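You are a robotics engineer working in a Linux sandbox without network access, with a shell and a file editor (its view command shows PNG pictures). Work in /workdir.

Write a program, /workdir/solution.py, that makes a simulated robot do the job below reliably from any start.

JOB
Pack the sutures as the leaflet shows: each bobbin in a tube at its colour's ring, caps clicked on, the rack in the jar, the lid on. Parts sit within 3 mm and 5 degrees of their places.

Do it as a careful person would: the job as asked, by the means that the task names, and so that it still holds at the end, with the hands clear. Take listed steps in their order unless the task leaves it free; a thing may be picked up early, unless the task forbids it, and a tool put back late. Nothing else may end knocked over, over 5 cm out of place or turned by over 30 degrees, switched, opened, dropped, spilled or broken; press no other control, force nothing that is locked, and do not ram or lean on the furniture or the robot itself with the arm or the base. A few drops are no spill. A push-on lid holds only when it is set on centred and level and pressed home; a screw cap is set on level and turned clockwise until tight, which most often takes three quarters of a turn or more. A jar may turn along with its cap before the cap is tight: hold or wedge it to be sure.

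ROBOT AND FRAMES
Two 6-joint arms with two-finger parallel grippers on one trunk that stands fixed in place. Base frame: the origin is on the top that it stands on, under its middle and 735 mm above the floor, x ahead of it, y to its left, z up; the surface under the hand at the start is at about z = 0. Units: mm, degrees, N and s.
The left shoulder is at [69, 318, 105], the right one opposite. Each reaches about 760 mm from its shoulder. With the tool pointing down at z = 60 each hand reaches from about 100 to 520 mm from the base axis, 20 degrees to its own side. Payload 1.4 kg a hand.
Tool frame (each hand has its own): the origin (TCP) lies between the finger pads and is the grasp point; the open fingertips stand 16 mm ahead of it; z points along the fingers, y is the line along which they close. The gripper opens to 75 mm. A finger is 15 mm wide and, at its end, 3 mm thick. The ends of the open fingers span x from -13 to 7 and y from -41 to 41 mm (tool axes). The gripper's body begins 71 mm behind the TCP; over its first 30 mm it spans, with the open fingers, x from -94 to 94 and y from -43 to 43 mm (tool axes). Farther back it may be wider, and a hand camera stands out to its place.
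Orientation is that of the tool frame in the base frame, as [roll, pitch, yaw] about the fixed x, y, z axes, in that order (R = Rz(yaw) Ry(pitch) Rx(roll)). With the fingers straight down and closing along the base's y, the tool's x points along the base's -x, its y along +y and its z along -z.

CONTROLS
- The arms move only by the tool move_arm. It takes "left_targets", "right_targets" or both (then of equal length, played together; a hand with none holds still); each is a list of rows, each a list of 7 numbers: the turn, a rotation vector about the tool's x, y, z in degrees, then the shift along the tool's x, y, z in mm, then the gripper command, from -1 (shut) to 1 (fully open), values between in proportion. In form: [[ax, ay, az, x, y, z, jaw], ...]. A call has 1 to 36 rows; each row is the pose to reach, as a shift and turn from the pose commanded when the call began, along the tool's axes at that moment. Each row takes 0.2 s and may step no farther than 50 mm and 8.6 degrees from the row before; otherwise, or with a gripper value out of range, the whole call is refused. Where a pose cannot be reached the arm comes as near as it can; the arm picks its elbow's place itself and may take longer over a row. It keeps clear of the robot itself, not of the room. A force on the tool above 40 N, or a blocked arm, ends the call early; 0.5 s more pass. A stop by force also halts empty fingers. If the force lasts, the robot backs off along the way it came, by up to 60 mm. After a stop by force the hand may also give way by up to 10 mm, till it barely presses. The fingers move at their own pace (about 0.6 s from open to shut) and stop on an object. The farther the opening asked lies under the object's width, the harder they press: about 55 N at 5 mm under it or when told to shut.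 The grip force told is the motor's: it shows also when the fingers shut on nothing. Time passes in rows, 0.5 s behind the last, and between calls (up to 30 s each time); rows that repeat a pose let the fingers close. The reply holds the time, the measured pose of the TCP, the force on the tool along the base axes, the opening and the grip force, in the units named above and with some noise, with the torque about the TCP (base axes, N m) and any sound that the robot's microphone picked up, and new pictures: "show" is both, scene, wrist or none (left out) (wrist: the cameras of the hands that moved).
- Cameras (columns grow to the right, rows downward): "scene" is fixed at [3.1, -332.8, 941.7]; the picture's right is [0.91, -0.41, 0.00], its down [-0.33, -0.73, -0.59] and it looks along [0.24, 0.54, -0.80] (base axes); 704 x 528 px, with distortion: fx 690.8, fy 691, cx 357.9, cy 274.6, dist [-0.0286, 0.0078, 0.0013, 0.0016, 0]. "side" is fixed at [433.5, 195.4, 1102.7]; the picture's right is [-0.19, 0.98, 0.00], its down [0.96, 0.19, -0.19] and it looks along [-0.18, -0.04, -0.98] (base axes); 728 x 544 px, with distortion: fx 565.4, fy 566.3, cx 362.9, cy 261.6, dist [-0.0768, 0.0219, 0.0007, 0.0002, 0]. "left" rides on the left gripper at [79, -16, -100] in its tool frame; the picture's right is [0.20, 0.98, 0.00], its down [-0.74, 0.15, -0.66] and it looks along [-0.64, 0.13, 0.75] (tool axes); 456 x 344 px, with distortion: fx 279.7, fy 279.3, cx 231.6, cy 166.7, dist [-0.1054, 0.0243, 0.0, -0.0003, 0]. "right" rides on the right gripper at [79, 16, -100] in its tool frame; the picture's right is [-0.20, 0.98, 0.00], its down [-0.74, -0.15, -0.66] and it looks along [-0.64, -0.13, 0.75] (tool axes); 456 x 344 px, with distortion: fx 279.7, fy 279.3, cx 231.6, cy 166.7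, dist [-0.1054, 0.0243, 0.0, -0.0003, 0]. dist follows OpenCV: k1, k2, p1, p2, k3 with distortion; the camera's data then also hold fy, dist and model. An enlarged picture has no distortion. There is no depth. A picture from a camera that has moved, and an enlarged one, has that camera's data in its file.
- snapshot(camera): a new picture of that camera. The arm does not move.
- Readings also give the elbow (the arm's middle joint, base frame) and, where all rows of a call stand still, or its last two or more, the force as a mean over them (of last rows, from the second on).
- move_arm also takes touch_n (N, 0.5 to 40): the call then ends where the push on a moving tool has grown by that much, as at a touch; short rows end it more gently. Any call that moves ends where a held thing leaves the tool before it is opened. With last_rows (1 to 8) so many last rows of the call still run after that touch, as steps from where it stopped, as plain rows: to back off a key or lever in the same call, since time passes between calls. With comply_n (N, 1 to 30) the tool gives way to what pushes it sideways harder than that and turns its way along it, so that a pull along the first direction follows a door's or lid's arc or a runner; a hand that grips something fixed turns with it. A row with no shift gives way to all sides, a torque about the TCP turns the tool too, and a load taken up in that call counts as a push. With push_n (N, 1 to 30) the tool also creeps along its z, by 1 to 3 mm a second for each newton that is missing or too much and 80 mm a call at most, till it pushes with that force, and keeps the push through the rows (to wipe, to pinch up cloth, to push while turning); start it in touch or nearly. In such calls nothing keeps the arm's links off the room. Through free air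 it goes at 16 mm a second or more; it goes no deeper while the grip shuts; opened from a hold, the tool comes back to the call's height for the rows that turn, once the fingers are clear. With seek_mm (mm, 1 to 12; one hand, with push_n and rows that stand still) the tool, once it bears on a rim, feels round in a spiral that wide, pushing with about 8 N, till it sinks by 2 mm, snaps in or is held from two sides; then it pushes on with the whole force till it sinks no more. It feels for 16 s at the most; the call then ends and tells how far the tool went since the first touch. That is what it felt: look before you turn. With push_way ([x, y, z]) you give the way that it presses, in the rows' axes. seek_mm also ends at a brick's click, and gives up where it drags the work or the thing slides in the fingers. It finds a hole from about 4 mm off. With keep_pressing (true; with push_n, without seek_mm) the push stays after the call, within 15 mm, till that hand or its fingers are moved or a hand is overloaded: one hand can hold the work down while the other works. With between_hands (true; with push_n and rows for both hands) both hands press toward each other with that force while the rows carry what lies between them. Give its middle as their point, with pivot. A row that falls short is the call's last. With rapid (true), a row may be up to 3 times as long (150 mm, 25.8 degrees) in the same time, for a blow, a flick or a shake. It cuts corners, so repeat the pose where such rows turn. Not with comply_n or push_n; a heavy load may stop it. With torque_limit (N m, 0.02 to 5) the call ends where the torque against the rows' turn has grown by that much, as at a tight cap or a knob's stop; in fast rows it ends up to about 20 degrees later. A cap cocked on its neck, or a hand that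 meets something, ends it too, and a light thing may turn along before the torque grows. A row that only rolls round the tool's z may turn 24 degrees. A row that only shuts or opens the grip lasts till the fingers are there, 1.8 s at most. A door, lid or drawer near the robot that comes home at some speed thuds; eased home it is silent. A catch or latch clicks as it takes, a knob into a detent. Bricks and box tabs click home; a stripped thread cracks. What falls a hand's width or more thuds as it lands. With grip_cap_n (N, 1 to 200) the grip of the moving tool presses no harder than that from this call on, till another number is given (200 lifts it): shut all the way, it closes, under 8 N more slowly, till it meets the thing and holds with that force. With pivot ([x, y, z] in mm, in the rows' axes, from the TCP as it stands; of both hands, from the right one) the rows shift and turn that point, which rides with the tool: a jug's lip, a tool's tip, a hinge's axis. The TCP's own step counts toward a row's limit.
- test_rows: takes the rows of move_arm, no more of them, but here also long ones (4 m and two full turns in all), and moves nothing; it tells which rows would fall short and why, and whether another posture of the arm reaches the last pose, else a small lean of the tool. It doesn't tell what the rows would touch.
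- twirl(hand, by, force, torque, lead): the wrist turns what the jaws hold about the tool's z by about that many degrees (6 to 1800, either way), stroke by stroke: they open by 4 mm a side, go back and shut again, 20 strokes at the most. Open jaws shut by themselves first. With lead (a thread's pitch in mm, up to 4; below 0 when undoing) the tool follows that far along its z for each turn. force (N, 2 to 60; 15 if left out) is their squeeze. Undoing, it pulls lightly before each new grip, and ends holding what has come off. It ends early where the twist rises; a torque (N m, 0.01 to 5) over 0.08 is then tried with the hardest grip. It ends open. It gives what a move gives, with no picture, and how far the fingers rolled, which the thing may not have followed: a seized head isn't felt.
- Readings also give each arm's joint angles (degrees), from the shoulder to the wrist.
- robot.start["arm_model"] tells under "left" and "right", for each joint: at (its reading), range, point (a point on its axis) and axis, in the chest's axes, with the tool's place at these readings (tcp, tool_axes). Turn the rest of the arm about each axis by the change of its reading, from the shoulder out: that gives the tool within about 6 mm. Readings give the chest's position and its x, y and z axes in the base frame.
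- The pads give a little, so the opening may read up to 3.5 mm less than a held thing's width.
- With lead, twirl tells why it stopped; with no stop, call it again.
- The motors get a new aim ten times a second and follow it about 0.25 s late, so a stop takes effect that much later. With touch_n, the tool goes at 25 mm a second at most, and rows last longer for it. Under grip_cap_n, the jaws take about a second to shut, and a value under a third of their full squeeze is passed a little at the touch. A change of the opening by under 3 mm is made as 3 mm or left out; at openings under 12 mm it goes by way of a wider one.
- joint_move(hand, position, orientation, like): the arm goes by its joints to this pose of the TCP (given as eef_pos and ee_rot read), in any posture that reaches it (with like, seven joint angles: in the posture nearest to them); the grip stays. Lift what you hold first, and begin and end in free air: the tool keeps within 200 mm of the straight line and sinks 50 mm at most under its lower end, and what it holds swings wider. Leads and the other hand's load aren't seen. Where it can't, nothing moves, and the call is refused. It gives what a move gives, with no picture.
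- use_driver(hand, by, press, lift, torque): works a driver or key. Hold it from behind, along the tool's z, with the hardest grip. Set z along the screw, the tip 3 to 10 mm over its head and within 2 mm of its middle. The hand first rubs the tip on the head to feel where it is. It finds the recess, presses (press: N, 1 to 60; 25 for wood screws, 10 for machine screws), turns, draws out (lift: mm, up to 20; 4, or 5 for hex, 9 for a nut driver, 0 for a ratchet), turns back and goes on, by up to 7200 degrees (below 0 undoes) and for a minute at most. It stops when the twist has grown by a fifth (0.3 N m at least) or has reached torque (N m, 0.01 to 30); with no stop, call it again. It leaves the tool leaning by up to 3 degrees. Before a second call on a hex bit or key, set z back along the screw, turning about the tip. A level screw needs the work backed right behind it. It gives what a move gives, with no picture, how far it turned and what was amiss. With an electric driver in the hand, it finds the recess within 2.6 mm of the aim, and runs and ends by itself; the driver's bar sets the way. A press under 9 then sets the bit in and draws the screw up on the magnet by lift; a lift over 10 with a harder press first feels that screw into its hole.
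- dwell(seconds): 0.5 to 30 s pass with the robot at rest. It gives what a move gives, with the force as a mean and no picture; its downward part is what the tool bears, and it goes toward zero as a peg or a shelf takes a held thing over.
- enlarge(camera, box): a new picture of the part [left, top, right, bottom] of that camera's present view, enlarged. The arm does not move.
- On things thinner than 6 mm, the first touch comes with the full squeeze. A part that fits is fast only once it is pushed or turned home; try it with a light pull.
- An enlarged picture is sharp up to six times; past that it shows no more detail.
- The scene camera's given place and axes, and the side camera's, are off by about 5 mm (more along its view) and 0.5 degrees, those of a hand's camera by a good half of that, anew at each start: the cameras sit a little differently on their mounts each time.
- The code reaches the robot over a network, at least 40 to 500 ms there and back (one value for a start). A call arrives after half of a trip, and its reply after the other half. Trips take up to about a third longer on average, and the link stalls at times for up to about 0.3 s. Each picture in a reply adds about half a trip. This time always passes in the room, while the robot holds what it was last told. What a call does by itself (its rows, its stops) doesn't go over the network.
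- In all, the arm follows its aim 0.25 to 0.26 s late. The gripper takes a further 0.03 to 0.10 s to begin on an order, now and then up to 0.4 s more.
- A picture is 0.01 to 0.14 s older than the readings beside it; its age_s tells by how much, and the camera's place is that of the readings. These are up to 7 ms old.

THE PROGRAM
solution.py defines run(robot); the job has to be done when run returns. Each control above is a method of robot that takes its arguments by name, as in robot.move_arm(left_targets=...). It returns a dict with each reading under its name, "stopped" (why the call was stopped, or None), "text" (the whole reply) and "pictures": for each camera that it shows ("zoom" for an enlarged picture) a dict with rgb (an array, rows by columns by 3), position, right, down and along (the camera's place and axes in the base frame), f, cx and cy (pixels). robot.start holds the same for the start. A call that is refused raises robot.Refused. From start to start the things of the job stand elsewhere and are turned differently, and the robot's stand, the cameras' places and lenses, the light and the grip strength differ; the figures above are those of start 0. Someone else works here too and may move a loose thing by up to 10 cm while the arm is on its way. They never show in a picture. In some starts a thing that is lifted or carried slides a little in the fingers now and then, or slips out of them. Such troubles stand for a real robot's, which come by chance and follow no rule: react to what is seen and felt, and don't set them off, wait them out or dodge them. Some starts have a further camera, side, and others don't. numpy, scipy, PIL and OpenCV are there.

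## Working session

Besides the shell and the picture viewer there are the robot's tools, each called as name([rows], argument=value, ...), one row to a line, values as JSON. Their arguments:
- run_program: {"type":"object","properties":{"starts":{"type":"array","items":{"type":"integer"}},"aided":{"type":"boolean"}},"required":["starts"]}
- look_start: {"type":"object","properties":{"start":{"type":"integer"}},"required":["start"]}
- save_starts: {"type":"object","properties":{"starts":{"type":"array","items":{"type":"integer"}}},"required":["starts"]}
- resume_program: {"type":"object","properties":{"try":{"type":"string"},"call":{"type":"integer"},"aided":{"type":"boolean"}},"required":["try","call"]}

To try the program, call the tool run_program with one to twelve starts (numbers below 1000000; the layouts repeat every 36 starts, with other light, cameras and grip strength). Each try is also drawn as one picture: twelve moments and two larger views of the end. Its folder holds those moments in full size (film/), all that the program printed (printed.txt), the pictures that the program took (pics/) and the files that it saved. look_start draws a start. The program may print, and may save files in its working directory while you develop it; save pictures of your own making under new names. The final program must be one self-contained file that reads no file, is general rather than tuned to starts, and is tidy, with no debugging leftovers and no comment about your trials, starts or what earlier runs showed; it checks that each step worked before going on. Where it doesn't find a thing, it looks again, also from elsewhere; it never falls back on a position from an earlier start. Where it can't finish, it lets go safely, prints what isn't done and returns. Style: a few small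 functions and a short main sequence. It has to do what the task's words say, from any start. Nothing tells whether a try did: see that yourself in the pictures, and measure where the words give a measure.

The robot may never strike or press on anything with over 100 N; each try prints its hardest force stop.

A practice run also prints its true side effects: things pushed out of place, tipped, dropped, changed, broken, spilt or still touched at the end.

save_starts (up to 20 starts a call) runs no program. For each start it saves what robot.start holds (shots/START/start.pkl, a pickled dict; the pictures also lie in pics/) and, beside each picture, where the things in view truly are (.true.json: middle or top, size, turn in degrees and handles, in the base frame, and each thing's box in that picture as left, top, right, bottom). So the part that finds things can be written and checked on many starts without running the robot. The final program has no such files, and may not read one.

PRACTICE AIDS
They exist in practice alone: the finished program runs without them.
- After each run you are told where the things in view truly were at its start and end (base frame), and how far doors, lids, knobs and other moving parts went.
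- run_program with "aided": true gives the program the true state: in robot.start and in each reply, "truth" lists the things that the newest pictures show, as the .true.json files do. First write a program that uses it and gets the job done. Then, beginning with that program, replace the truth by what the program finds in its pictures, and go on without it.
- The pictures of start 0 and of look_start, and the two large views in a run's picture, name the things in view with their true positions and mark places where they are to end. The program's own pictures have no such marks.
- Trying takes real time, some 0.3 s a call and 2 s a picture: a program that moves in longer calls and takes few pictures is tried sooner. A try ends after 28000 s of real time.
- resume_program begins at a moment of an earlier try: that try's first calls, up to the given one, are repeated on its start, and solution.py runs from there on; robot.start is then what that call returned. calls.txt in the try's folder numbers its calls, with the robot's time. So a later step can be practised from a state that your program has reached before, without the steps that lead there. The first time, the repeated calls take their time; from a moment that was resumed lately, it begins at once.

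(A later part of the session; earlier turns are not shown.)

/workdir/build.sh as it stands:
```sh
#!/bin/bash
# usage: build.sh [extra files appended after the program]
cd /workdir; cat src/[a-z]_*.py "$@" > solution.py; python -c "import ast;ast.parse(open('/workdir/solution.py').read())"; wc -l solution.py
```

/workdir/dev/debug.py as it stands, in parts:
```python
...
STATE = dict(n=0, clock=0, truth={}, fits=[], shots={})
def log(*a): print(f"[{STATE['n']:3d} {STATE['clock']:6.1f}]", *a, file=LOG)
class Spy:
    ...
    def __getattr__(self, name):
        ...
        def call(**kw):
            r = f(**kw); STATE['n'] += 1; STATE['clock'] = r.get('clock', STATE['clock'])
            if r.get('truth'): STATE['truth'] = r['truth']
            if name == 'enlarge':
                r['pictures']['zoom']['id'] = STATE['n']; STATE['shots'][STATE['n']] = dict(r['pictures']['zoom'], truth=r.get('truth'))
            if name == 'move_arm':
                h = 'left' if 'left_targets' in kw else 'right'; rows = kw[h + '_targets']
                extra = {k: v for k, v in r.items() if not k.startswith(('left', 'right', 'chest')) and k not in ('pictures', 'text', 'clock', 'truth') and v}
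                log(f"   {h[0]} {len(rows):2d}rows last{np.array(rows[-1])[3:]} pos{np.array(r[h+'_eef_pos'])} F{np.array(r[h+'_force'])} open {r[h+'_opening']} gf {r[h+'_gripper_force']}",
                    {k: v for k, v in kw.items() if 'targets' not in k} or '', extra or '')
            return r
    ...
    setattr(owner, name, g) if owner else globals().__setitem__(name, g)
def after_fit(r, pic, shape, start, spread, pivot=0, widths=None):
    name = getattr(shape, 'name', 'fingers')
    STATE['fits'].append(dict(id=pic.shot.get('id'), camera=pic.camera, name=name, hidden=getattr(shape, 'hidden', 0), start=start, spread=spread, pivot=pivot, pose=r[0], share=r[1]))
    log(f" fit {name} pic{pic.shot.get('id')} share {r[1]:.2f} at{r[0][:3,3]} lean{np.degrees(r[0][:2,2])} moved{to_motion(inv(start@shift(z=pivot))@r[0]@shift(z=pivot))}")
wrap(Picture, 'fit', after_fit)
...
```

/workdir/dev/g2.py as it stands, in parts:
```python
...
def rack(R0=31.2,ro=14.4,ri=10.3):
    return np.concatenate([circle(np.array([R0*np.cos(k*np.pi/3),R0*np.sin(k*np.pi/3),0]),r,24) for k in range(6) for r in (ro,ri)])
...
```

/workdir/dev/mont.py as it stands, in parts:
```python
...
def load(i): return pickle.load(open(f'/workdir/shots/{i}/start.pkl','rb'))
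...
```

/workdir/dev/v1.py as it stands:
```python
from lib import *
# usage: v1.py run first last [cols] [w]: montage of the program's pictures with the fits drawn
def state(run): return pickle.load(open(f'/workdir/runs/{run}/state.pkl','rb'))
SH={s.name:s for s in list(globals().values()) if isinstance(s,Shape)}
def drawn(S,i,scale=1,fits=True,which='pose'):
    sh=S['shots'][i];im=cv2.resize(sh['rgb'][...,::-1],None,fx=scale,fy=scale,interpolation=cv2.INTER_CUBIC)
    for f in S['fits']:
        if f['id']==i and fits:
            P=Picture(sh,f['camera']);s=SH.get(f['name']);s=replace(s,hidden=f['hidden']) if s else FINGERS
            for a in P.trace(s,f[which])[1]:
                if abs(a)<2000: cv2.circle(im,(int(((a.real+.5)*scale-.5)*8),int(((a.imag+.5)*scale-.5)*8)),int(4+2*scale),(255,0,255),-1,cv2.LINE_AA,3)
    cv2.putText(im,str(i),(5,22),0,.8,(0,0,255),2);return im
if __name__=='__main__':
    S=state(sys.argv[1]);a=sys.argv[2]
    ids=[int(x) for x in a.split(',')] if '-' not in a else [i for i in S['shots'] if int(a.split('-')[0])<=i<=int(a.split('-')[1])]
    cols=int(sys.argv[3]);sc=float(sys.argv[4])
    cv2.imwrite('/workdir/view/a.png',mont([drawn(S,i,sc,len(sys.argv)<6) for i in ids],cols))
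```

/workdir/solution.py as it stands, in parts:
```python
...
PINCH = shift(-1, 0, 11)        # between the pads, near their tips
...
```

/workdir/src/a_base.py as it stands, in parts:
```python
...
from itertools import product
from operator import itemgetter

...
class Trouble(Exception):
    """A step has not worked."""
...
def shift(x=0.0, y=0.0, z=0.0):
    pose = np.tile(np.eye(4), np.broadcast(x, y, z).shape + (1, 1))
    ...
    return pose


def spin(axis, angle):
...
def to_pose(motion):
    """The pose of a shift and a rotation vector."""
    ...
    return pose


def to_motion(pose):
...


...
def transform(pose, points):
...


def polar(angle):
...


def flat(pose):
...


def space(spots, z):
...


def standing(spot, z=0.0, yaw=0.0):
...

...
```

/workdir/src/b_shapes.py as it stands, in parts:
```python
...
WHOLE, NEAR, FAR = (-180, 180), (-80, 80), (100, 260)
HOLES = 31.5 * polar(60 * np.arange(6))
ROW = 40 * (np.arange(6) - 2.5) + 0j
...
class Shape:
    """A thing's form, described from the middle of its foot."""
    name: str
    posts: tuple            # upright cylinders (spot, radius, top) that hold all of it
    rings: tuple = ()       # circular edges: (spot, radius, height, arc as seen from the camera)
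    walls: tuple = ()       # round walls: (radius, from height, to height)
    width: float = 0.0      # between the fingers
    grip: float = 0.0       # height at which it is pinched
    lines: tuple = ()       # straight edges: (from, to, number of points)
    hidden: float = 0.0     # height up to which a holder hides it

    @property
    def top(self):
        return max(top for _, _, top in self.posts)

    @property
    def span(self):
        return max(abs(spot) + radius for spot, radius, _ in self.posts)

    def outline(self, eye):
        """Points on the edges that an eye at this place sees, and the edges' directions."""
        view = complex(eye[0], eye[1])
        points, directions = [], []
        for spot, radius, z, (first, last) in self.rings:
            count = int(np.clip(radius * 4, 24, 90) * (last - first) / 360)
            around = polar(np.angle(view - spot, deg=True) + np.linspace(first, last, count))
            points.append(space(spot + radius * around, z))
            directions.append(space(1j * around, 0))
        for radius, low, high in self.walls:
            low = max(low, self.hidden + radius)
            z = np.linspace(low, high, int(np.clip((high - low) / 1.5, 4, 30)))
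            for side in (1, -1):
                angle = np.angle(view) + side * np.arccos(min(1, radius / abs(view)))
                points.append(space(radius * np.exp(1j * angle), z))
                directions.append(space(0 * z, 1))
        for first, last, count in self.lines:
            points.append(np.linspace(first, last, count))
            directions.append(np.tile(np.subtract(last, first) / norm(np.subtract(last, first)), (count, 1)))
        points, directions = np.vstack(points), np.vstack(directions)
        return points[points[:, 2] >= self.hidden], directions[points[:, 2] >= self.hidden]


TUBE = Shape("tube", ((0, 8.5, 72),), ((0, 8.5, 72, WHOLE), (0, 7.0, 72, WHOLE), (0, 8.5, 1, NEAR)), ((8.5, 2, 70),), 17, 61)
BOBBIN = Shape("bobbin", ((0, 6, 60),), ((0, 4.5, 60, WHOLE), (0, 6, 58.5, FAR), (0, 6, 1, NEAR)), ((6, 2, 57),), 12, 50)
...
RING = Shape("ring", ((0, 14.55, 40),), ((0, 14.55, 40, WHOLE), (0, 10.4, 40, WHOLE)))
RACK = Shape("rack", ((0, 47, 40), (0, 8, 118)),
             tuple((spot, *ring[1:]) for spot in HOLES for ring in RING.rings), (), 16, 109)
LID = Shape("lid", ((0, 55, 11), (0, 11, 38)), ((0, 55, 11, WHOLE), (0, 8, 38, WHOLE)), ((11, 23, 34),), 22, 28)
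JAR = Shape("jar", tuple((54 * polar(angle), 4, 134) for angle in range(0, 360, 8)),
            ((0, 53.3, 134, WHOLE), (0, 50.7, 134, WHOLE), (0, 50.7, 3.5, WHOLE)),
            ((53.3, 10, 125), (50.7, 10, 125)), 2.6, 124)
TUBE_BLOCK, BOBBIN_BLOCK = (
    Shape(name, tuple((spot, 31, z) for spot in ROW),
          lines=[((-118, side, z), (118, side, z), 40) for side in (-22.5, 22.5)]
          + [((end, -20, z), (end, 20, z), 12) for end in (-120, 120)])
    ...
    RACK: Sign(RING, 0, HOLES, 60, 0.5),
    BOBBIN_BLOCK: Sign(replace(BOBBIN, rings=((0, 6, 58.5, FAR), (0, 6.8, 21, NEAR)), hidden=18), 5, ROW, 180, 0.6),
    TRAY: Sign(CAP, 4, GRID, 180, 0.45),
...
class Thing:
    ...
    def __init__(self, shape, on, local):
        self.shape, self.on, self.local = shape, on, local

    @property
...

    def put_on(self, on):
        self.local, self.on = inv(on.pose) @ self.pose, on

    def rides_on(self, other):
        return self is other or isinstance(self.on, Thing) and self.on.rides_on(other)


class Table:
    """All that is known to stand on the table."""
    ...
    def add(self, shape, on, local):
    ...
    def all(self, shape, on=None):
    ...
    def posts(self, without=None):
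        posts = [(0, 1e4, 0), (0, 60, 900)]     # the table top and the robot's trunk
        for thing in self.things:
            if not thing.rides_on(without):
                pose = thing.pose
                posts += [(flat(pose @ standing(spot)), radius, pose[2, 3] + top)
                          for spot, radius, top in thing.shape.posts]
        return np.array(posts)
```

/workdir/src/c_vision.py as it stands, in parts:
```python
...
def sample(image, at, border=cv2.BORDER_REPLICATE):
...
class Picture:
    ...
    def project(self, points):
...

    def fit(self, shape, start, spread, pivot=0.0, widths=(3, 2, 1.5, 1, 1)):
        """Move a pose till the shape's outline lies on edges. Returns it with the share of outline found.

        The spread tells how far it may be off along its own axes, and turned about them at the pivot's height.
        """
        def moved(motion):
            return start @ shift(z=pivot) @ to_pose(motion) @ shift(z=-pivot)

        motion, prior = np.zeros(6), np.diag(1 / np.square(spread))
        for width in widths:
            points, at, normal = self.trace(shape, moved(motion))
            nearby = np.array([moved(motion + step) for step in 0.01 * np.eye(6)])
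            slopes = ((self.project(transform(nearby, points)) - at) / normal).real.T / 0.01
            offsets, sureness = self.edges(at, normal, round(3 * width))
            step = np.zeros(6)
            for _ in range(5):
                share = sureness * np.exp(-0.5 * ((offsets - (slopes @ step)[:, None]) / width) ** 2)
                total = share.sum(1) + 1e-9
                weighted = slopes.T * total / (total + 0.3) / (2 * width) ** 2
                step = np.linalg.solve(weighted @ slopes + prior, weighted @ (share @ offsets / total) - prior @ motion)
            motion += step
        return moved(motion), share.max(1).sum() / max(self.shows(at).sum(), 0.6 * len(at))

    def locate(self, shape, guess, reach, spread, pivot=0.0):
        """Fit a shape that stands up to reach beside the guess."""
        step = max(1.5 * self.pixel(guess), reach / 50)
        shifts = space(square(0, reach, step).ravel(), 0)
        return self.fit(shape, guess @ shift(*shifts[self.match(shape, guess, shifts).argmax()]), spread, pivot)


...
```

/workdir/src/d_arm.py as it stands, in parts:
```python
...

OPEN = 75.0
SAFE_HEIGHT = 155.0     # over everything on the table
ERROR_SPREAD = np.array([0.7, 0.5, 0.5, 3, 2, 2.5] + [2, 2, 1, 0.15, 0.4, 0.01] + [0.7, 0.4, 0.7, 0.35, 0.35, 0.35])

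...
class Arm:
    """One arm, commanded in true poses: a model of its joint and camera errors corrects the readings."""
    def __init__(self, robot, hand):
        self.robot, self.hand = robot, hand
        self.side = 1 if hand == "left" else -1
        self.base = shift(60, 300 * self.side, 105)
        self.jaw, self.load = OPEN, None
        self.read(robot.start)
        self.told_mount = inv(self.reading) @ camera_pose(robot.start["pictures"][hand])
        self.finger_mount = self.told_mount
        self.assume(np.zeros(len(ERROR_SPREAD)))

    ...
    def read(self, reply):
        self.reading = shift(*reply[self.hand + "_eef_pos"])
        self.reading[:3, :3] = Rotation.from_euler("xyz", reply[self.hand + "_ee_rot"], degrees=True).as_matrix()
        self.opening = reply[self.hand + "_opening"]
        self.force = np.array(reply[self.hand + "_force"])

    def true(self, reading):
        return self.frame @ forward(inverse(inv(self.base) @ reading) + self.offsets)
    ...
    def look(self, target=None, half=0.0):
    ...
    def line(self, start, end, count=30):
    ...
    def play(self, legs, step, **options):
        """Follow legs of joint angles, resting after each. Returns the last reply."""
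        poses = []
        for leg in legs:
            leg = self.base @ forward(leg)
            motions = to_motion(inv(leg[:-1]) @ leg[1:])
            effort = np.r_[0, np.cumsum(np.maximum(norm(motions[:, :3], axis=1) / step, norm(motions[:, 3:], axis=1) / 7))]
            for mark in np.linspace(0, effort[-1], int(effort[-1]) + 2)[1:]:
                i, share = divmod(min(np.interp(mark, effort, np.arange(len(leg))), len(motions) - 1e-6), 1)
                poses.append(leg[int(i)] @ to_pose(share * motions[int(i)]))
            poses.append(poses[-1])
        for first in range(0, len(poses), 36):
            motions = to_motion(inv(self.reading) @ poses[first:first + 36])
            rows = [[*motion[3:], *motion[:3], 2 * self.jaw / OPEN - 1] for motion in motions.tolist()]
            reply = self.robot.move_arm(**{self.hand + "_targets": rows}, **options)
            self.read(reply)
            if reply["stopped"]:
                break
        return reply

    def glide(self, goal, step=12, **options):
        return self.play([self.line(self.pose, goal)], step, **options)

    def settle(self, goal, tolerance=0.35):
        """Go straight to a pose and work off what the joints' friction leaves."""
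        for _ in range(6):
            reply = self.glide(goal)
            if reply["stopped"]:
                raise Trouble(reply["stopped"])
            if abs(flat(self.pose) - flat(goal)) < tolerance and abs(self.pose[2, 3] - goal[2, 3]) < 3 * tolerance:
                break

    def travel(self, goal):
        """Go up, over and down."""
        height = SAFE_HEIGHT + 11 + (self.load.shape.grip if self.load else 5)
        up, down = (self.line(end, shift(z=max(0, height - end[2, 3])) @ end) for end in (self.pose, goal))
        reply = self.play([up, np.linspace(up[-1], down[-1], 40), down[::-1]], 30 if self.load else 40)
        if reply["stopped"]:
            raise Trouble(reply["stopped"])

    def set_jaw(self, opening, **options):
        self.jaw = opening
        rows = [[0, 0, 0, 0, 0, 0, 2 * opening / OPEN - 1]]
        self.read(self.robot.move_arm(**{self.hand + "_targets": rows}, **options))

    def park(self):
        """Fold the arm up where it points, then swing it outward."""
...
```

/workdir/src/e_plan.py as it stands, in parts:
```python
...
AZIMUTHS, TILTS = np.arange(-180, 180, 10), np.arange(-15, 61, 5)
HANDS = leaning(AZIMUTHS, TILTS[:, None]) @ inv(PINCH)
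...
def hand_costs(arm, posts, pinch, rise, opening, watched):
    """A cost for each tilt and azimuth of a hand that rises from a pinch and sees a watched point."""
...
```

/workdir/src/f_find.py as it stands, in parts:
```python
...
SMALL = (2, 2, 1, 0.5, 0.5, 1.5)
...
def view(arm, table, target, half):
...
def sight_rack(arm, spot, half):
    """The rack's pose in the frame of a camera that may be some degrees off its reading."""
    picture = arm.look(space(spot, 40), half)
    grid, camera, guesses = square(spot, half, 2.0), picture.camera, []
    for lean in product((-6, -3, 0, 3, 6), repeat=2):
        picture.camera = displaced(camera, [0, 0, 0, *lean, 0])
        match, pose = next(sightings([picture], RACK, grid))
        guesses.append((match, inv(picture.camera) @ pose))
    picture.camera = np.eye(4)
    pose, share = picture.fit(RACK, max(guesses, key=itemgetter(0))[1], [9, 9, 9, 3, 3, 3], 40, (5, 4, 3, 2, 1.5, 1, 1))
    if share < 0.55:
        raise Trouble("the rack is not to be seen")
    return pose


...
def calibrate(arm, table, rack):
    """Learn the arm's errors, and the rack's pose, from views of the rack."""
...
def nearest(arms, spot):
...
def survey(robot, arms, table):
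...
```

View /workdir/view/a.png

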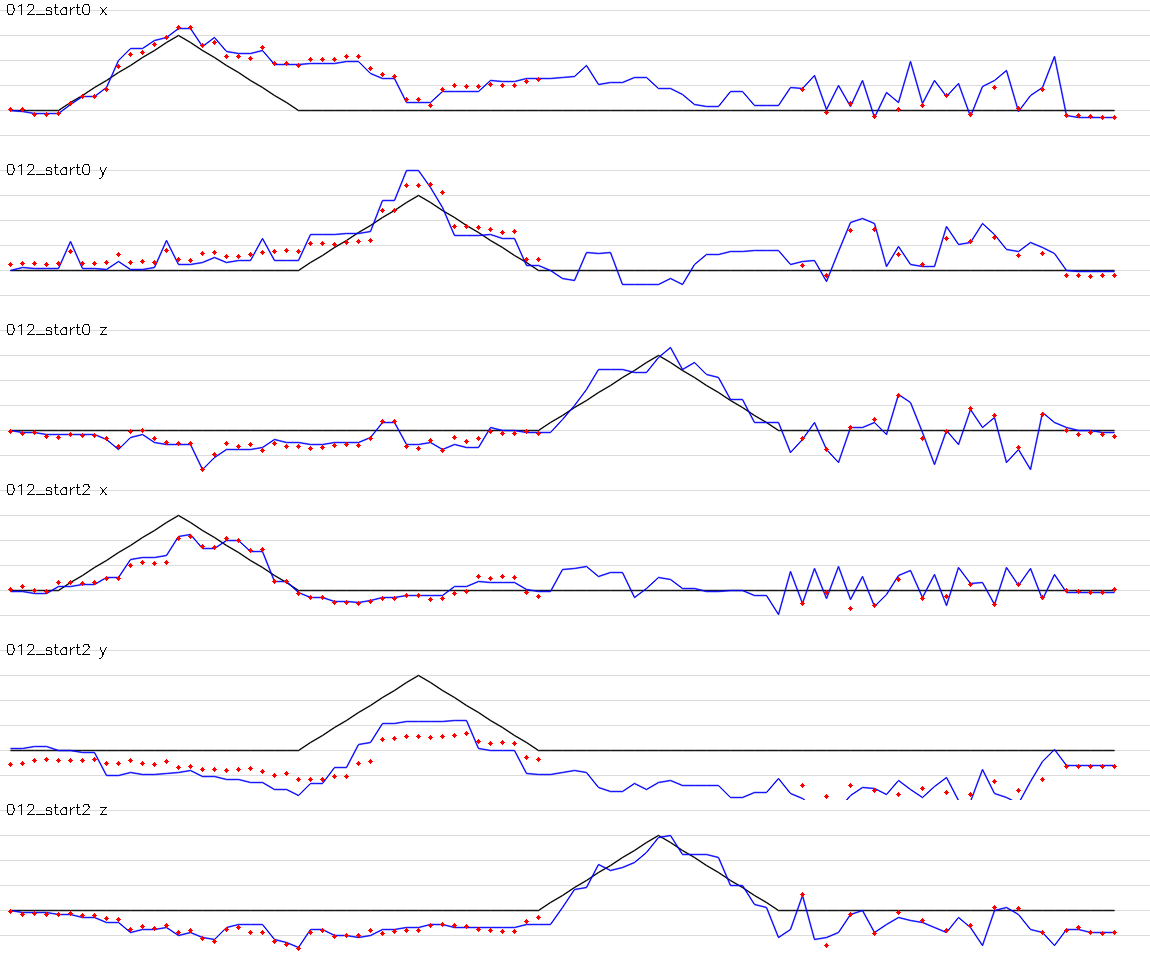

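```bash
cd /workdir
python - <<'EOF'
import re
p='/workdir/src/b_shapes.py';s=open(p).read()
s=s.replace('''    hidden: float = 0.0     # height up to which a holder hides it
''','''    hidden: float = 0.0     # height up to which a holder hides it
    hides: float = -np.inf  # height up to which it hides what it holds
''')
a=s.index('TUBE = Shape("tube"');b=s.index('RACK = Shape(')
s=s[:a]+'''TUBE = Shape("tube", ((0, 8.5, 72),), ((0, 8.6, 72, WHOLE), (0, 6.7, 72, WHOLE), (0, 8.4, 1, NEAR)),
             ((8.42, 2, 70),), 17, 61)
BOBBIN = Shape("bobbin", ((0, 6, 60),), ((0, 4.6, 60, WHOLE), (0, 6.05, 58.45, WHOLE), (0, 6.05, 1.55, NEAR)),
               ((6.05, 2, 7), (5.7, 11, 48), (6.05, 52, 57)), 12, 50)
CAP = Shape("cap", ((0, 11.2, 16),), ((0, 10.3, 16, WHOLE), (0, 11.25, 14.85, WHOLE), (0, 11.2, 0, NEAR)),
            ((11.2, 1, 12),), 22.4, 11.5)
RING = Shape("ring", (), ((0, 14.55, 40, WHOLE), (0, 10.4, 40, WHOLE)), hides=40)
'''+s[b:]
s=s.replace('''        return max(top for _, _, top in self.posts)
''','''        return max([top for _, _, top in self.posts] + [z for _, _, z, _ in self.rings])
''')
s=s.replace('''            low = max(low, self.hidden + radius)
            z = np.linspace(low, high, int(np.clip((high - low) / 1.5, 4, 30)))
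''','''            z = np.linspace(low, high, int(np.clip((high - low) / 1.5, 4, 30)))
            z = z[z > self.hidden]
''')
s=s.replace('''Shape(name, tuple((spot, 31, z) for spot in ROW),
''','''Shape(name, tuple((spot, 31, z) for spot in ROW), hides=z,
''')
s=s.replace('''rings=((0, 6, 58.5, FAR), (0, 6.8, 21, NEAR)), hidden=18)''','''rings=((0, 6, 58.5, FAR), (0, 7, 21, NEAR)), hidden=20)''')
a=s.index('    @property\n    def showing');b=s.index('    def put_on')
s=s[:a]+'''    @property
    def holders(self):
        """What it is on, and what that is on, down to the table or the hand."""
        return [self.on] + self.on.holders if isinstance(self.on, Thing) else []

    @property
    def root(self):
        return [self, *self.holders][-1]

    @property
    def showing(self):
        """Its shape without what its holders hide."""
        sunk = [holder.shape.hides - (inv(holder.pose) @ self.pose)[2, 3] for holder in self.holders]
        return replace(self.shape, hidden=max([0, *sunk]))

    def at(self, z):
        return (self.pose @ shift(z=z))[:3, 3]

'''+s[b:]
s=s.replace('''
    def rides_on(self, other):
        return self is other or isinstance(self.on, Thing) and self.on.rides_on(other)
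''','')
s=s.replace("if not thing.rides_on(without):","if without not in (thing, *thing.holders):")
s=s.replace("        self.shape, self.on, self.local = shape, on, local\n","        self.shape, self.on, self.local, self.colour = shape, on, local, None\n")
open(p,'w').write(s)

p='/workdir/src/d_arm.py';s=open(p).read()
s=s.replace('''        self.read(robot.start)
''','''        self.read(robot.start)
        self.aim = self.reading
''')
a=s.index('        for first in range(0, len(poses), 36):');b=s.index('    def travel')
s=s[:a]+'''        for first in range(0, len(poses), 36):
            self.follow(np.array(poses[first:first + 36]), **options)

    def follow(self, poses, **options):
        """Send one call of rows, and keep track of the pose that the motors aim at."""
        motions = to_motion(inv(self.aim) @ poses)
        rows = [[*motion[3:], *motion[:3], 2 * self.jaw / OPEN - 1] for motion in motions.tolist()]
        reply = self.robot.move_arm(**{self.hand + "_targets": rows}, **options)
        self.read(reply)
        if reply["stopped"]:
            self.aim = self.reading
            raise Trouble(reply["stopped"])
        lag = to_motion(inv(poses[-1]) @ self.reading)
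        trust = 0 if norm(self.force) > FREE_FORCE else 1 if norm(lag[:3]) > 3 else 0.3
        self.aim = poses[-1] @ to_pose(trust * lag)

    def glide(self, goal, step=12, **options):
        self.play([self.line(self.true(self.aim), goal)], step, **options)

    def settle(self, goal, tolerance=1.2):
        """Go straight to a pose, and again while the joints' friction leaves it short."""
        for _ in range(3):
            self.glide(goal)
            if norm((self.pose - goal)[:3, 3]) < tolerance or norm(self.force) > FREE_FORCE:
                break

'''+s[b:]
s=s.replace('''        reply = self.play([up, np.linspace(up[-1], down[-1], 40), down[::-1]], 30 if self.load else 40)
        if reply["stopped"]:
            raise Trouble(reply["stopped"])
''','''        self.play([up, np.linspace(up[-1], down[-1], 40), down[::-1]], 30 if self.load else 40)
''')
s=s.replace("for end in (self.pose, goal))","for end in (self.true(self.aim), goal))")
s=s.replace('''        rows = [[0, 0, 0, 0, 0, 0, 2 * opening / OPEN - 1]]
        self.read(self.robot.move_arm(**{self.hand + "_targets": rows}, **options))
''','''        self.follow(self.aim[None], **options)
''')
s=s.replace('''"""Follow legs of joint angles, resting after each. Returns the last reply."""''','''"""Follow legs of joint angles, resting after each."""''')
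s=s.replace('''        self.force = np.array(reply[self.hand + "_force"])
''','''        self.force = np.array(reply[self.hand + "_force"])
        self.heard = reply.get("heard") or ""
''')
s=s.replace('''OPEN = 75.0
''','''OPEN = 75.0
FREE_FORCE = 5.0        # what the joints' friction may show as a force in free air
''')
open(p,'w').write(s)

p='/workdir/src/c_vision.py';s=open(p).read()
s=s.replace('''    def fit(self, shape''','''    def colour(self, points):
        return np.median(sample(self.image, self.project(points)[None])[0], axis=0)

    def fit(self, shape''')
open(p,'w').write(s)
EOF
cat > src/g_handle.py <<'EOF'
# ---------------------------------------------------------------- taking and putting

HOVER = 28
GRIP_FORCE = 45
STANDING = (3, 3, 0.7, 0.3, 0.3, 1)
IN_HAND = (1, 0.5, 1, 0.4, 0.7, 0.01)


@dataclass(frozen=True)
class Seat:
    """How a part goes into or onto its holder: heights of its foot over the holder's."""
    mouth: float            # where it can first touch
    releases: tuple         # where it may be let go
    rest: float             # where it ends
    slack: float            # how well it has to be aimed


SEATS = {TUBE: Seat(40, (4.5,), 4, 0.8), BOBBIN: Seat(72, (32, 40, 48), 4, 0.8), CAP: Seat(72, (62,), 62, 0.8),
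         RACK: Seat(134, (3.5,), 3.5, 1.2), LID: Seat(134, (126,), 126, 0.8)}
ON_TABLE = Seat(0, (0,), 0, 5)


@dataclass
class Move:
    """A way to bring a part to its holder."""
    cost: float
    arm: Arm
    part: Thing
    holder: Thing
    seat: Seat
    hand: np.ndarray        # the tool's pose from the pinch, as it takes the part
    turn: float             # of the hand and the part on the way
    release: float


def plan_moves(arm, table, pairs, seat):
    """For each pair of a part and a holder, the best way to bring them together."""
    shape = pairs[0][0].shape
    picks = {part: hand_costs(arm, table.posts(part), part.at(shape.grip), HOVER, shape.width + 12, part.at(shape.top))
             for part in {part for part, _ in pairs}}
    puts = {holder: np.array([hand_costs(arm, table.posts(part), holder.at(z + shape.grip), seat.mouth + 8 - z, shape.width + 5,
                                         holder.at(seat.mouth + 4 + max(0, shape.grip - 61))) + (z - seat.releases[0]) / 40
                              for z in seat.releases]) for holder, part in {holder: part for part, holder in pairs}.items()}
    moves = []
    for part, holder in pairs:
        costs = picks[part][..., None] + puts[holder][..., None, :]
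        level, tilt, first, last = np.unravel_index(costs.argmin(), costs.shape)
        moves.append(Move(costs.min(), arm, part, holder, seat, HANDS[tilt, first], AZIMUTHS[last] - AZIMUTHS[first],
                          seat.releases[level]))
    return moves


def close_up(arm, thing):
    shape = thing.showing
    return arm.look(thing.at((shape.hidden + shape.top) / 2), max(1.3 * shape.span, (shape.top - shape.hidden) / 2) + 10)


def see(arm, thing, reach, picture=None):
    """Correct the pose of a standing thing from a picture."""
    picture, shape = picture or close_up(arm, thing), thing.showing
    pose, share = picture.locate(shape, thing.pose, reach, STANDING, shape.top)
    if share < LEAST[thing.shape]:
        raise Trouble("the %s is not where it was" % shape.name)
    thing.pose = pose


LEAST = {TUBE: .3, BOBBIN: .3, CAP: .3, RACK: .3, LID: .3, JAR: .3}


def see_load(arm):
    """Correct the pose of the held part from a picture."""
    part = arm.load
    if arm.opening < part.shape.width - 4:
        raise Trouble("the %s has slipped out" % part.shape.name)
    part.pose, _ = close_up(arm, part).fit(part.shape, part.pose, IN_HAND, part.shape.grip)


def take(arm, part, hand):
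    def grasp(rise):
        return shift(*part.at(part.shape.grip + rise)) @ hand

    arm.jaw = part.shape.width + 14
    arm.travel(grasp(HOVER))
    see(arm, part, 12)
    arm.glide(grasp(part.shape.top - part.shape.grip + 8))
    for _ in range(3):
        arm.settle(grasp(0))
        see(arm, part, 2)
        if norm((arm.pose - grasp(0))[:3, 3]) < 1.5:
            break
    arm.set_jaw(0, grip_cap_n=GRIP_FORCE)
    if abs(arm.opening + 1 - part.shape.width) > 3:
        arm.set_jaw(part.shape.width + 14)
        raise Trouble("the fingers have missed the %s" % part.shape.name)
    part.put_on(arm)
    part.local[1, 3] -= (part.local @ shift(z=part.shape.grip))[1, 3]
    arm.load = part
    arm.glide(shift(z=HOVER + 5) @ arm.pose, 8)
    see_load(arm)


def see_holder(arm, holder, reach):
    if holder.root.shape is RACK:
        see(arm, holder.root, reach)
    if holder.shape in (TUBE, JAR) and reach > 2:
        see(arm, holder, 3 if holder.shape is TUBE else reach)


def put(move, azimuth):
    arm, part, holder, seat = move.arm, move.part, move.holder, move.seat

    def target(z):
        return shift(0, 0, z - seat.mouth) @ shift(*holder.at(seat.mouth))

    def goal(z):
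        hand = standing(0, 0, azimuth) @ inv(part.local)
        return target(z) @ spin(2, azimuth - np.angle(-complex(*hand[:2, 0]), deg=True)) @ hand

    def height():
        return (part.pose - target(0))[2, 3]

    arm.travel(goal(seat.mouth + HOVER))
    see_load(arm)
    see_holder(arm, holder, 10)
    for attempt in range(12):
        arm.settle(goal(seat.mouth + 3.5))
        see_load(arm)
        see_holder(arm, holder, 2)
        off = abs(flat(part.pose) - flat(target(0)))
        log('OFF', round(off, 2), 'height', round(height() - seat.mouth, 2))
        if off > seat.slack and attempt % 3 < 2:
            continue
        arm.glide(goal(seat.mouth - 5), 2)
        log('ENTER', round(height() - seat.mouth, 2), arm.force)
        if arm.force[2] < FREE_FORCE:
            break
        close_up(arm, part)
    else:
        raise Trouble("the %s does not go in" % part.shape.name)
    if part.shape is CAP:
        for depth in (4, 7, 9):
            arm.glide(goal(seat.rest - depth), 2)
            log('PRESS', depth, round(height(), 2), arm.force, arm.heard)
            if arm.heard:
                break
        arm.glide(goal(seat.rest))
    else:
        if part.shape is RACK:
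            arm.glide(goal(move.release + 6), 6)
            see_holder(arm, holder, 4)
            see_load(arm)
            arm.settle(goal(move.release + 4))
        arm.glide(goal(move.release - 1), 5)
        log('DOWN', round(height(), 2), arm.force)
    arm.set_jaw(part.shape.width + 4.5)
    arm.load = None
    part.put_on(holder)
    part.local[2, 3] = seat.rest
    if part.shape in (TUBE, BOBBIN, CAP):
        part.local = shift(z=seat.rest)
    arm.glide(shift(z=HOVER) @ arm.pose, 8)
    see(arm, part, 3)
    log('SEATED', part.shape.name, to_motion(part.local))


def carry_out(move):
    log('MOVE', move.arm.hand, move.part.shape.name, 'cost', round(move.cost, 2), 'tilt', round(np.degrees(np.arccos(-move.hand[2, 2]))), 'turn', move.turn, 'release', move.release)
    take(move.arm, move.part, move.hand)
    put(move, np.angle(-complex(*move.hand[:2, 0]), deg=True) + move.turn)


EOF
cat > src/h_job.py <<'EOF'
# ---------------------------------------------------------------- the job

def read_colours(arm, table, things, points):
    middle = np.mean([thing.at(40) for thing in things], axis=0)
    root = things[0].root
    picture = view(arm, table, middle, root.shape.span + 10)
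    seen, _ = picture.locate(root.shape, root.pose, 6, SMALL)
    colours = np.array([picture.colour(transform(seen @ thing.local, points)) for thing in things])
    log('COLOURS', picture.shot['id'], colours.round().tolist())
    return colours / colours.mean()


def match_colours(arm, table):
    """Pairs of a bobbin and the ring of its colour."""
    around = polar(np.arange(0, 360, 10))
    bobbins, rings = table.all(BOBBIN), table.all(RING)
    costs = norm(read_colours(arm, table, bobbins, space(2.5 * around, np.resize([60, 56, 52], 36)))[:, None]
                 - read_colours(arm, table, rings, space(12.5 * around, 40)), axis=2)
    log(costs)
    return [(bobbins[i], rings[j]) for i, j in zip(*linear_sum_assignment(costs ** 2))]


def fill(arm, table, pairs):
    while pairs:
        moves = plan_moves(arm, table, pairs, SEATS[pairs[0][0].shape])
        best = [min((move for move in moves if move.holder is holder), key=attrgetter("cost")) for holder in {holder for _, holder in pairs}]
        log('COSTS', np.sort([move.cost for move in best]))
        best = [move for move in best if move.cost < 9]
        if not best:
            raise Trouble("out of reach")
        move = max(best, key=attrgetter("cost"))
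        carry_out(move)
        pairs = [(part, holder) for part, holder in pairs if part is not move.part and holder is not move.holder]


def run(robot):
    arms, table = [Arm(robot, hand) for hand in ("left", "right")], Table()
    worker = survey(robot, arms, table)
    (rack,), (jar,), (lid,) = (table.all(shape) for shape in (RACK, JAR, LID))
    rings = [table.add(RING, rack, standing(spot)) for spot in HOLES]
    matches = match_colours(worker, table)
    closer = nearest(arms, flat(jar.pose))
    if closer is not worker:
        worker.park()
        pose = rack.pose
        calibrate(closer, table, rack)
        rack.pose = pose
        closer.park()
    fill(worker, table, list(product(table.all(TUBE), rings)))
    fill(worker, table, [(bobbin, table.all(TUBE, ring)[0]) for bobbin, ring in matches])
    fill(worker, table, list(product(table.all(CAP), table.all(TUBE))))
    view(worker, table, rack.at(60), 70)
    worker.park()
    for part in (rack, lid):
        for thing in (jar, part):
            see(closer, thing, 20, view(closer, table, thing.at(thing.shape.top / 2), 100))
        fill(closer, table, [(part, jar)])
        view(closer, table, jar.at(100), 90)
    closer.park()
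EOF
sed -i 's/from operator import itemgetter/from operator import attrgetter, itemgetter/' src/a_base.py
python - <<'EOF'
p='/workdir/dev/debug.py';s=open(p).read()
s=s.replace("not in ('pictures', 'text', 'clock', 'truth') and v}","not in ('pictures', 'text', 'clock', 'truth', 'stops so far') and v}")
s=s.replace('''    log(f" fit {name} pic{pic.shot.get('id')} share {r[1]:.2f} at{r[0][:3,3]} lean{np.degrees(r[0][:2,2])} moved{to_motion(inv(start@shift(z=pivot))@r[0]@shift(z=pivot))}")''',
'''    tr = ''
    T = [t for t in (STATE['shots'].get(pic.shot.get('id'), {}).get('truth') or []) if t['name'].endswith(name)]
    if T and pic.camera[2, 3] != 0:
        c = (r[0] @ shift(z=shape.top / 2))[:3, 3]; t = min(T, key=lambda t: norm(c - t['centre']))
        if name != 'cap' or norm(c - t['centre']) < 20: tr = f"TRUTH-fit{np.round(t['centre'] - c, 1)} tilt {t.get('tilt')}"
    log(f" fit {name} pic{pic.shot.get('id')} share {r[1]:.2f} at{r[0][:3,3].round(1)} lean{np.degrees(r[0][:2,2]).round(1)} moved{to_motion(inv(start@shift(z=pivot))@r[0]@shift(z=pivot)).round(1)}", tr)''')
s=s.replace("STATE['shots'][STATE['n']] = dict(r['pictures']['zoom'], truth=r.get('truth'))","STATE['shots'][STATE['n']] = dict(r['pictures']['zoom'], truth=r.get('truth'), rgb=cv2.imencode('.png', r['pictures']['zoom']['rgb'])[1])")
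s=s.replace('''            if r.get('truth'): STATE['truth'] = r['truth']
''','''            if r.get('truth'): STATE['truth'] = r['truth']
            for t in r.get('truth') or []:
                if t['name'] in ('tube rack', 'soaking jar', 'steel lid', 'tube cap'):
                    old = STATE.setdefault('last', {}).get(t['name'])
                    if old and norm(np.subtract(old['centre'], t['centre'])) > 3: log('TRUTH MOVED', t['name'], old['centre'], '->', t['centre'], 'yaw', old.get('yaw'), t.get('yaw'), 'tilt', t.get('tilt'))
                    if not old or norm(np.subtract(old['centre'], t['centre'])) > 3: STATE['last'][t['name']] = t
''')
open(p,'w').write(s)
p='/workdir/dev/v1.py';s=open(p).read()
s=s.replace("def state(run): return pickle.load(open(f'/workdir/runs/{run}/state.pkl','rb'))","""class Lazy(dict):
    def __getitem__(s,k):
        v=dict.__getitem__(s,k)
        return dict(v,rgb=cv2.imdecode(v['rgb'],1)) if v['rgb'].ndim<3 else v
def state(run):
    S=pickle.load(open(f'/workdir/runs/{run}/state.pkl','rb'));S['shots']=Lazy(S['shots']);return S""")
open(p,'w').write(s)
EOF
grep -n "stops so far" runs/011_start2/log.txt | head -2 | cut -c1-400; ./build.sh dev/debug.py; df -h /workdir | tail -1; du -sh runs
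```

```text
360:[335  583.9]    l  3rows last[-1.88 -1.52  5.3  -1.  ] pos[230.9  88.7  93.4] F[-0.7  0.4 17.9] open 21.3 gf 21.7  {'stopped': 'stopped in row 3 (left hand): the force on the tool passed its limit at 43 N (the readings are from after the stop); the commanded pose is now the measured one', 'stops so far': '1, the hardest at 43 N', 'stopped in row 3 (left hand)': 'the force on the tool passed it
362:[338  586.6]    l  1rows last[ 0.    0.    0.   -0.25] pos[231.   87.2  94.3] F[-1.2  0.  17.8] open 28.3 gf 0.0  {'stops so far': '1, the hardest at 43 N'}
1044 solution.py
/dev/vda        252G  2.8G   79G   4% /
950M	runs
```

```bash
cd /workdir && python - <<'EOF'
p='/workdir/src/c_vision.py';s=open(p).read()
s=s.replace("def fit(self, shape, start, spread, pivot=0.0, widths","def fit(self, shape, start, spread, pivot=np.eye(4), widths")
s=s.replace("The spread tells how far it may be off along its own axes, and turned about them at the pivot's height.","The spread tells how far it may be off along, and turned about, the axes of a pivot that rides on it.")
s=s.replace("return start @ shift(z=pivot) @ to_pose(motion) @ shift(z=-pivot)","return start @ pivot @ to_pose(motion) @ inv(pivot)")
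s=s.replace("def locate(self, shape, guess, reach, spread, pivot=0.0):","def locate(self, shape, guess, reach, spread):")
s=s.replace("argmax()]), spread, pivot)","argmax()]), spread)")
open(p,'w').write(s)
p='/workdir/src/f_find.py';s=open(p).read()
s=s.replace("[9, 9, 9, 3, 3, 3], 40, (5","[9, 9, 9, 3, 3, 3], shift(z=40), (5")
open(p,'w').write(s)
p='/workdir/src/g_handle.py';s=open(p).read()
s=s.replace("picture.locate(shape, thing.pose, reach, STANDING, shape.top)","picture.locate(shape, thing.pose, reach, STANDING)")
s=s.replace("part.pose, IN_HAND, part.shape.grip)","part.pose, IN_HAND, inv(part.local) @ PINCH)")
s=s.replace("IN_HAND = (1, 0.5, 1, 0.4, 0.7, 0.01)","IN_HAND = (1, 0.5, 1, 0.4, 0.6, 0.4)")
s=s.replace("""        hand = standing(0, 0, azimuth) @ inv(part.local)
""","""        hand = inv(part.local)
""")
open(p,'w').write(s)
p='/workdir/dev/debug.py';s=open(p).read()
s=s.replace("pivot=0, widths","pivot=np.eye(4), widths").replace("inv(start@shift(z=pivot))@r[0]@shift(z=pivot)","inv(start@pivot)@r[0]@pivot")
s=s.replace("'truth', 'stops so far') and v}","'truth', 'stops so far') and not k.startswith('stopped in') and v}")
open(p,'w').write(s)
EOF
rm -rf runs/00[3-9]_*/pics runs/010_*/pics; ./build.sh dev/debug.py; python -m pyflakes solution.py 2>&1 | head
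```

```text
1044 solution.py
python3.13: No module named pyflakes
```

run_program(starts=[0,2,3,5], aided=true)

```text
start 0: the program ran to its end; ended at 977 s after 678 calls; force stops 0; side effects: soak rack is still touched; picture: runs/013_start0/film.png
truly, at the start (base frame, mm): tube rack middle [222.0, 218.0, 59.0], turned -71.0 degrees; suture tube middle [365.0, 502.0, 41.0], turned 28.0 degrees; suture bobbin middle [253.0, 429.0, 35.0], turned 8.0 degrees; suture tube middle [383.0, 466.0, 41.0], turned 28.0 degrees; suture bobbin middle [236.0, 548.0, 35.0], turned 8.0 degrees; suture tube middle [402.0, 431.0, 41.0], turned 28.0 degrees; suture bobbin middle [265.0, 350.0, 35.0], turned 8.0 degrees; suture tube middle [420.0, 396.0, 41.0], turned 28.0 degrees; suture bobbin middle [242.0, 509.0, 35.0], turned 8.0 degrees; suture tube middle [439.0, 360.0, 41.0], turned 28.0 degrees; suture bobbin middle [259.0, 390.0, 35.0], turned 8.0 degrees; suture tube middle [457.0, 325.0, 41.0], turned 28.0 degrees; suture bobbin middle [247.0, 469.0, 35.0], turned 8.0 degrees; soaking jar middle [424.0, -144.0, 67.0], turned -14.0 degrees; steel lid middle [430.0, 81.0, 19.0], turned -9.0 degrees; tube cap middle [238.0, 70.0, 12.0], turned -2.0 degrees
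truly, at the end (base frame, mm): tube rack middle [421.0, -147.0, 216.0], turned -122.0 degrees; suture tube middle [449.0, -132.0, 196.0], turned -123.0 degrees; suture bobbin middle [395.0, -130.0, 195.0], turned -109.0 degrees; suture tube middle [422.0, -115.0, 197.0], turned -122.0 degrees; suture bobbin middle [393.0, -163.0, 195.0], turned -104.0 degrees; suture tube middle [447.0, -164.0, 196.0], turned 7.0 degrees; suture bobbin middle [419.0, -178.0, 195.0], turned -79.0 degrees; suture tube middle [395.0, -130.0, 197.0], turned -33.0 degrees; suture bobbin middle [447.0, -164.0, 194.0], turned 172.0 degrees; suture tube middle [393.0, -162.0, 197.0], turned -119.0 degrees; suture bobbin middle [448.0, -132.0, 194.0], turned -77.0 degrees; suture tube middle [419.0, -178.0, 197.0], turned -34.0 degrees; suture bobbin middle [422.0, -116.0, 195.0], turned -124.0 degrees; soaking jar middle [424.0, -144.0, 67.0], turned -14.0 degrees; steel lid middle [430.0, 81.0, 19.0], turned -9.0 degrees; tube cap middle [423.0, -115.0, 230.0], turned -41.0 degrees
tion.py", line 859, in see_holder
    see(arm, holder, 3 if holder.shape is TUBE else reach)
    ~~~^^^^^^^^^^^^^^^^^^^^^^^^^^^^^^^^^^^^^^^^^^^^^^^^^^^
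  File "solution.py", line 816, in see
    raise Trouble("the %s is not where it was" % shape.name)
<run_path>.Trouble: the jar is not where it was

start 2: the program ran to its end; ended at 971 s after 559 calls; force stops 0; side effects: none; picture: runs/013_start2/film.png
truly, at the start (base frame, mm): tube rack middle [280.0, 105.0, 59.0], turned -29.0 degrees; suture tube middle [357.0, 437.0, 41.0], turned 3.0 degrees; suture bobbin middle [231.0, 313.0, 35.0], turned -17.0 degrees; suture tube middle [360.0, 397.0, 41.0], turned 3.0 degrees; suture bobbin middle [267.0, 428.0, 35.0], turned -17.0 degrees; suture tube middle [362.0, 357.0, 41.0], turned 3.0 degrees; suture bobbin middle [207.0, 237.0, 35.0], turned -17.0 degrees; suture tube middle [364.0, 317.0, 41.0], turned 3.0 degrees; suture bobbin middle [255.0, 389.0, 35.0], turned -17.0 degrees; suture tube middle [367.0, 277.0, 41.0], turned 3.0 degrees; suture bobbin middle [219.0, 275.0, 35.0], turned -17.0 degrees; suture tube middle [369.0, 237.0, 41.0], turned 3.0 degrees; suture bobbin middle [243.0, 351.0, 35.0], turned -17.0 degrees; soaking jar middle [461.0, -184.0, 67.0], turned -137.0 degrees; steel lid middle [438.0, -28.0, 19.0], turned -1.0 degrees; tube cap middle [260.0, -33.0, 12.0], turned 5.0 degrees
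truly, at the end (base frame, mm): tube rack middle [283.0, 102.0, 59.0], turned -29.0 degrees; suture tube middle [252.0, 102.0, 40.0], turned -46.0 degrees; suture bobbin middle [268.0, 74.0, 38.0], turned -84.0 degrees; suture tube middle [266.0, 130.0, 40.0], turned -35.0 degrees; suture bobbin middle [300.0, 75.0, 38.0], turned -99.0 degrees; suture tube middle [298.0, 130.0, 40.0], turned -105.0 degrees; suture bobbin middle [314.0, 102.0, 38.0], turned -101.0 degrees; suture tube middle [314.0, 103.0, 40.0], turned 34.0 degrees; suture bobbin middle [298.0, 130.0, 38.0], turned -91.0 degrees; suture tube middle [299.0, 75.0, 40.0], turned -15.0 degrees; suture bobbin middle [266.0, 129.0, 38.0], turned -99.0 degrees; suture tube middle [268.0, 75.0, 40.0], turned 44.0 degrees; suture bobbin middle [252.0, 101.0, 38.0], turned -83.0 degrees; soaking jar middle [461.0, -184.0, 67.0], turned -137.0 degrees; steel lid middle [438.0, -28.0, 19.0], turned -1.0 degrees; tube cap middle [298.0, 130.0, 73.0], turned 85.0 degrees
arm, move.part, move.hand)
    ~~~~^^^^^^^^^^^^^^^^^^^^^^^^^^^^^^^^
  File "solution.py", line 841, in take
    see(arm, part, 2)
    ~~~^^^^^^^^^^^^^^
  File "solution.py", line 816, in see
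    raise Trouble("the %s is not where it was" % shape.name)
<run_path>.Trouble: the cap is not where it was

start 3: the program ran to its end; ended at 372 s after 174 calls; force stops 0; side effects: none; picture: runs/013_start3/film.png
truly, at the start (base frame, mm): tube rack middle [277.0, 181.0, 59.0], turned -86.0 degrees; suture tube middle [465.0, 349.0, 41.0], turned -1.0 degrees; suture bobbin middle [246.0, 396.0, 35.0], turned 16.0 degrees; suture tube middle [464.0, 309.0, 41.0], turned -1.0 degrees; suture bobbin middle [212.0, 511.0, 35.0], turned 16.0 degrees; suture tube middle [463.0, 269.0, 41.0], turned -1.0 degrees; suture bobbin middle [268.0, 319.0, 35.0], turned 16.0 degrees; suture tube middle [462.0, 229.0, 41.0], turned -1.0 degrees; suture bobbin middle [223.0, 473.0, 35.0], turned 16.0 degrees; suture tube middle [461.0, 189.0, 41.0], turned -1.0 degrees; suture bobbin middle [257.0, 357.0, 35.0], turned 16.0 degrees; suture tube middle [460.0, 149.0, 41.0], turned -1.0 degrees; suture bobbin middle [235.0, 434.0, 35.0], turned 16.0 degrees; soaking jar middle [473.0, -152.0, 67.0], turned -108.0 degrees; steel lid middle [439.0, 40.0, 19.0], turned -3.0 degrees; tube cap middle [203.0, 24.0, 12.0], turned 19.0 degrees
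truly, at the end (base frame, mm): tube rack middle [277.0, 181.0, 59.0], turned -87.0 degrees; suture tube middle [465.0, 350.0, 41.0], turned -1.0 degrees; suture bobbin middle [246.0, 396.0, 35.0], turned 16.0 degrees; suture tube middle [464.0, 310.0, 41.0], turned -1.0 degrees; suture bobbin middle [212.0, 511.0, 35.0], turned 16.0 degrees; suture tube middle [392.0, 191.0, 9.0], turned -26.0 degrees; suture bobbin middle [268.0, 319.0, 35.0], turned 16.0 degrees; suture tube middle [462.0, 230.0, 41.0], turned -1.0 degrees; suture bobbin middle [223.0, 473.0, 35.0], turned 16.0 degrees; suture tube middle [461.0, 190.0, 41.0], turned -1.0 degrees; suture bobbin middle [257.0, 357.0, 35.0], turned 16.0 degrees; suture tube middle [460.0, 150.0, 41.0], turned -1.0 degrees; suture bobbin middle [235.0, 434.0, 35.0], turned 16.0 degrees; soaking jar middle [473.0, -152.0, 67.0], turned -108.0 degrees; steel lid middle [439.0, 40.0, 19.0], turned -3.0 degrees; tube cap middle [203.0, 24.0, 12.0], turned 19.0 degrees
^^^^^^^^^^^^^^^^^^^^^^^^^^^^^^^^^^^^^^^^^^^^^^^^^^^^^^^^^^^^^^^^^^^
  File "solution.py", line 915, in put
    see(arm, part, 3)
    ~~~^^^^^^^^^^^^^^
  File "solution.py", line 816, in see
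    raise Trouble("the %s is not where it was" % shape.name)
<run_path>.Trouble: the tube is not where it was

start 5: the program ran to its end; ended at 797 s after 525 calls; force stops 0; side effects: none; picture: runs/013_start5/film.png
truly, at the start (base frame, mm): tube rack middle [288.0, 126.0, 59.0], turned -142.0 degrees; suture tube middle [448.0, 360.0, 41.0], turned -1.0 degrees; suture bobbin middle [306.0, 346.0, 35.0], turned -15.0 degrees; suture tube middle [447.0, 320.0, 41.0], turned -1.0 degrees; suture bobbin middle [338.0, 461.0, 35.0], turned -15.0 degrees; suture tube middle [447.0, 280.0, 41.0], turned -1.0 degrees; suture bobbin middle [285.0, 268.0, 35.0], turned -15.0 degrees; suture tube middle [447.0, 240.0, 41.0], turned -1.0 degrees; suture bobbin middle [328.0, 423.0, 35.0], turned -15.0 degrees; suture tube middle [446.0, 200.0, 41.0], turned -1.0 degrees; suture bobbin middle [296.0, 307.0, 35.0], turned -15.0 degrees; suture tube middle [446.0, 160.0, 41.0], turned -1.0 degrees; suture bobbin middle [317.0, 384.0, 35.0], turned -15.0 degrees; soaking jar middle [451.0, -237.0, 67.0], turned 42.0 degrees; steel lid middle [435.0, -12.0, 19.0], turned 10.0 degrees; tube cap middle [193.0, -81.0, 12.0], turned 34.0 degrees
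truly, at the end (base frame, mm): tube rack middle [288.0, 128.0, 59.0], turned -144.0 degrees; suture tube middle [306.0, 102.0, 40.0], turned -30.0 degrees; suture bobbin middle [270.0, 155.0, 38.0], turned -87.0 degrees; suture tube middle [275.0, 99.0, 40.0], turned -82.0 degrees; suture bobbin middle [256.0, 125.0, 38.0], turned -57.0 degrees; suture tube middle [319.0, 130.0, 40.0], turned 36.0 degrees; suture bobbin middle [275.0, 99.0, 38.0], turned -42.0 degrees; suture tube middle [301.0, 156.0, 40.0], turned -84.0 degrees; suture bobbin middle [306.0, 101.0, 38.0], turned -50.0 degrees; suture tube middle [256.0, 125.0, 40.0], turned -11.0 degrees; suture bobbin middle [318.0, 131.0, 38.0], turned -68.0 degrees; suture tube middle [269.0, 154.0, 40.0], turned -42.0 degrees; suture bobbin middle [301.0, 156.0, 38.0], turned -58.0 degrees; soaking jar middle [451.0, -237.0, 67.0], turned 42.0 degrees; steel lid middle [435.0, -12.0, 19.0], turned 10.0 degrees; tube cap middle [256.0, 125.0, 73.0], turned 105.0 degrees
arm, move.part, move.hand)
    ~~~~^^^^^^^^^^^^^^^^^^^^^^^^^^^^^^^^
  File "solution.py", line 841, in take
    see(arm, part, 2)
    ~~~^^^^^^^^^^^^^^
  File "solution.py", line 816, in see
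    raise Trouble("the %s is not where it was" % shape.name)
<run_path>.Trouble: the cap is not where it was
```

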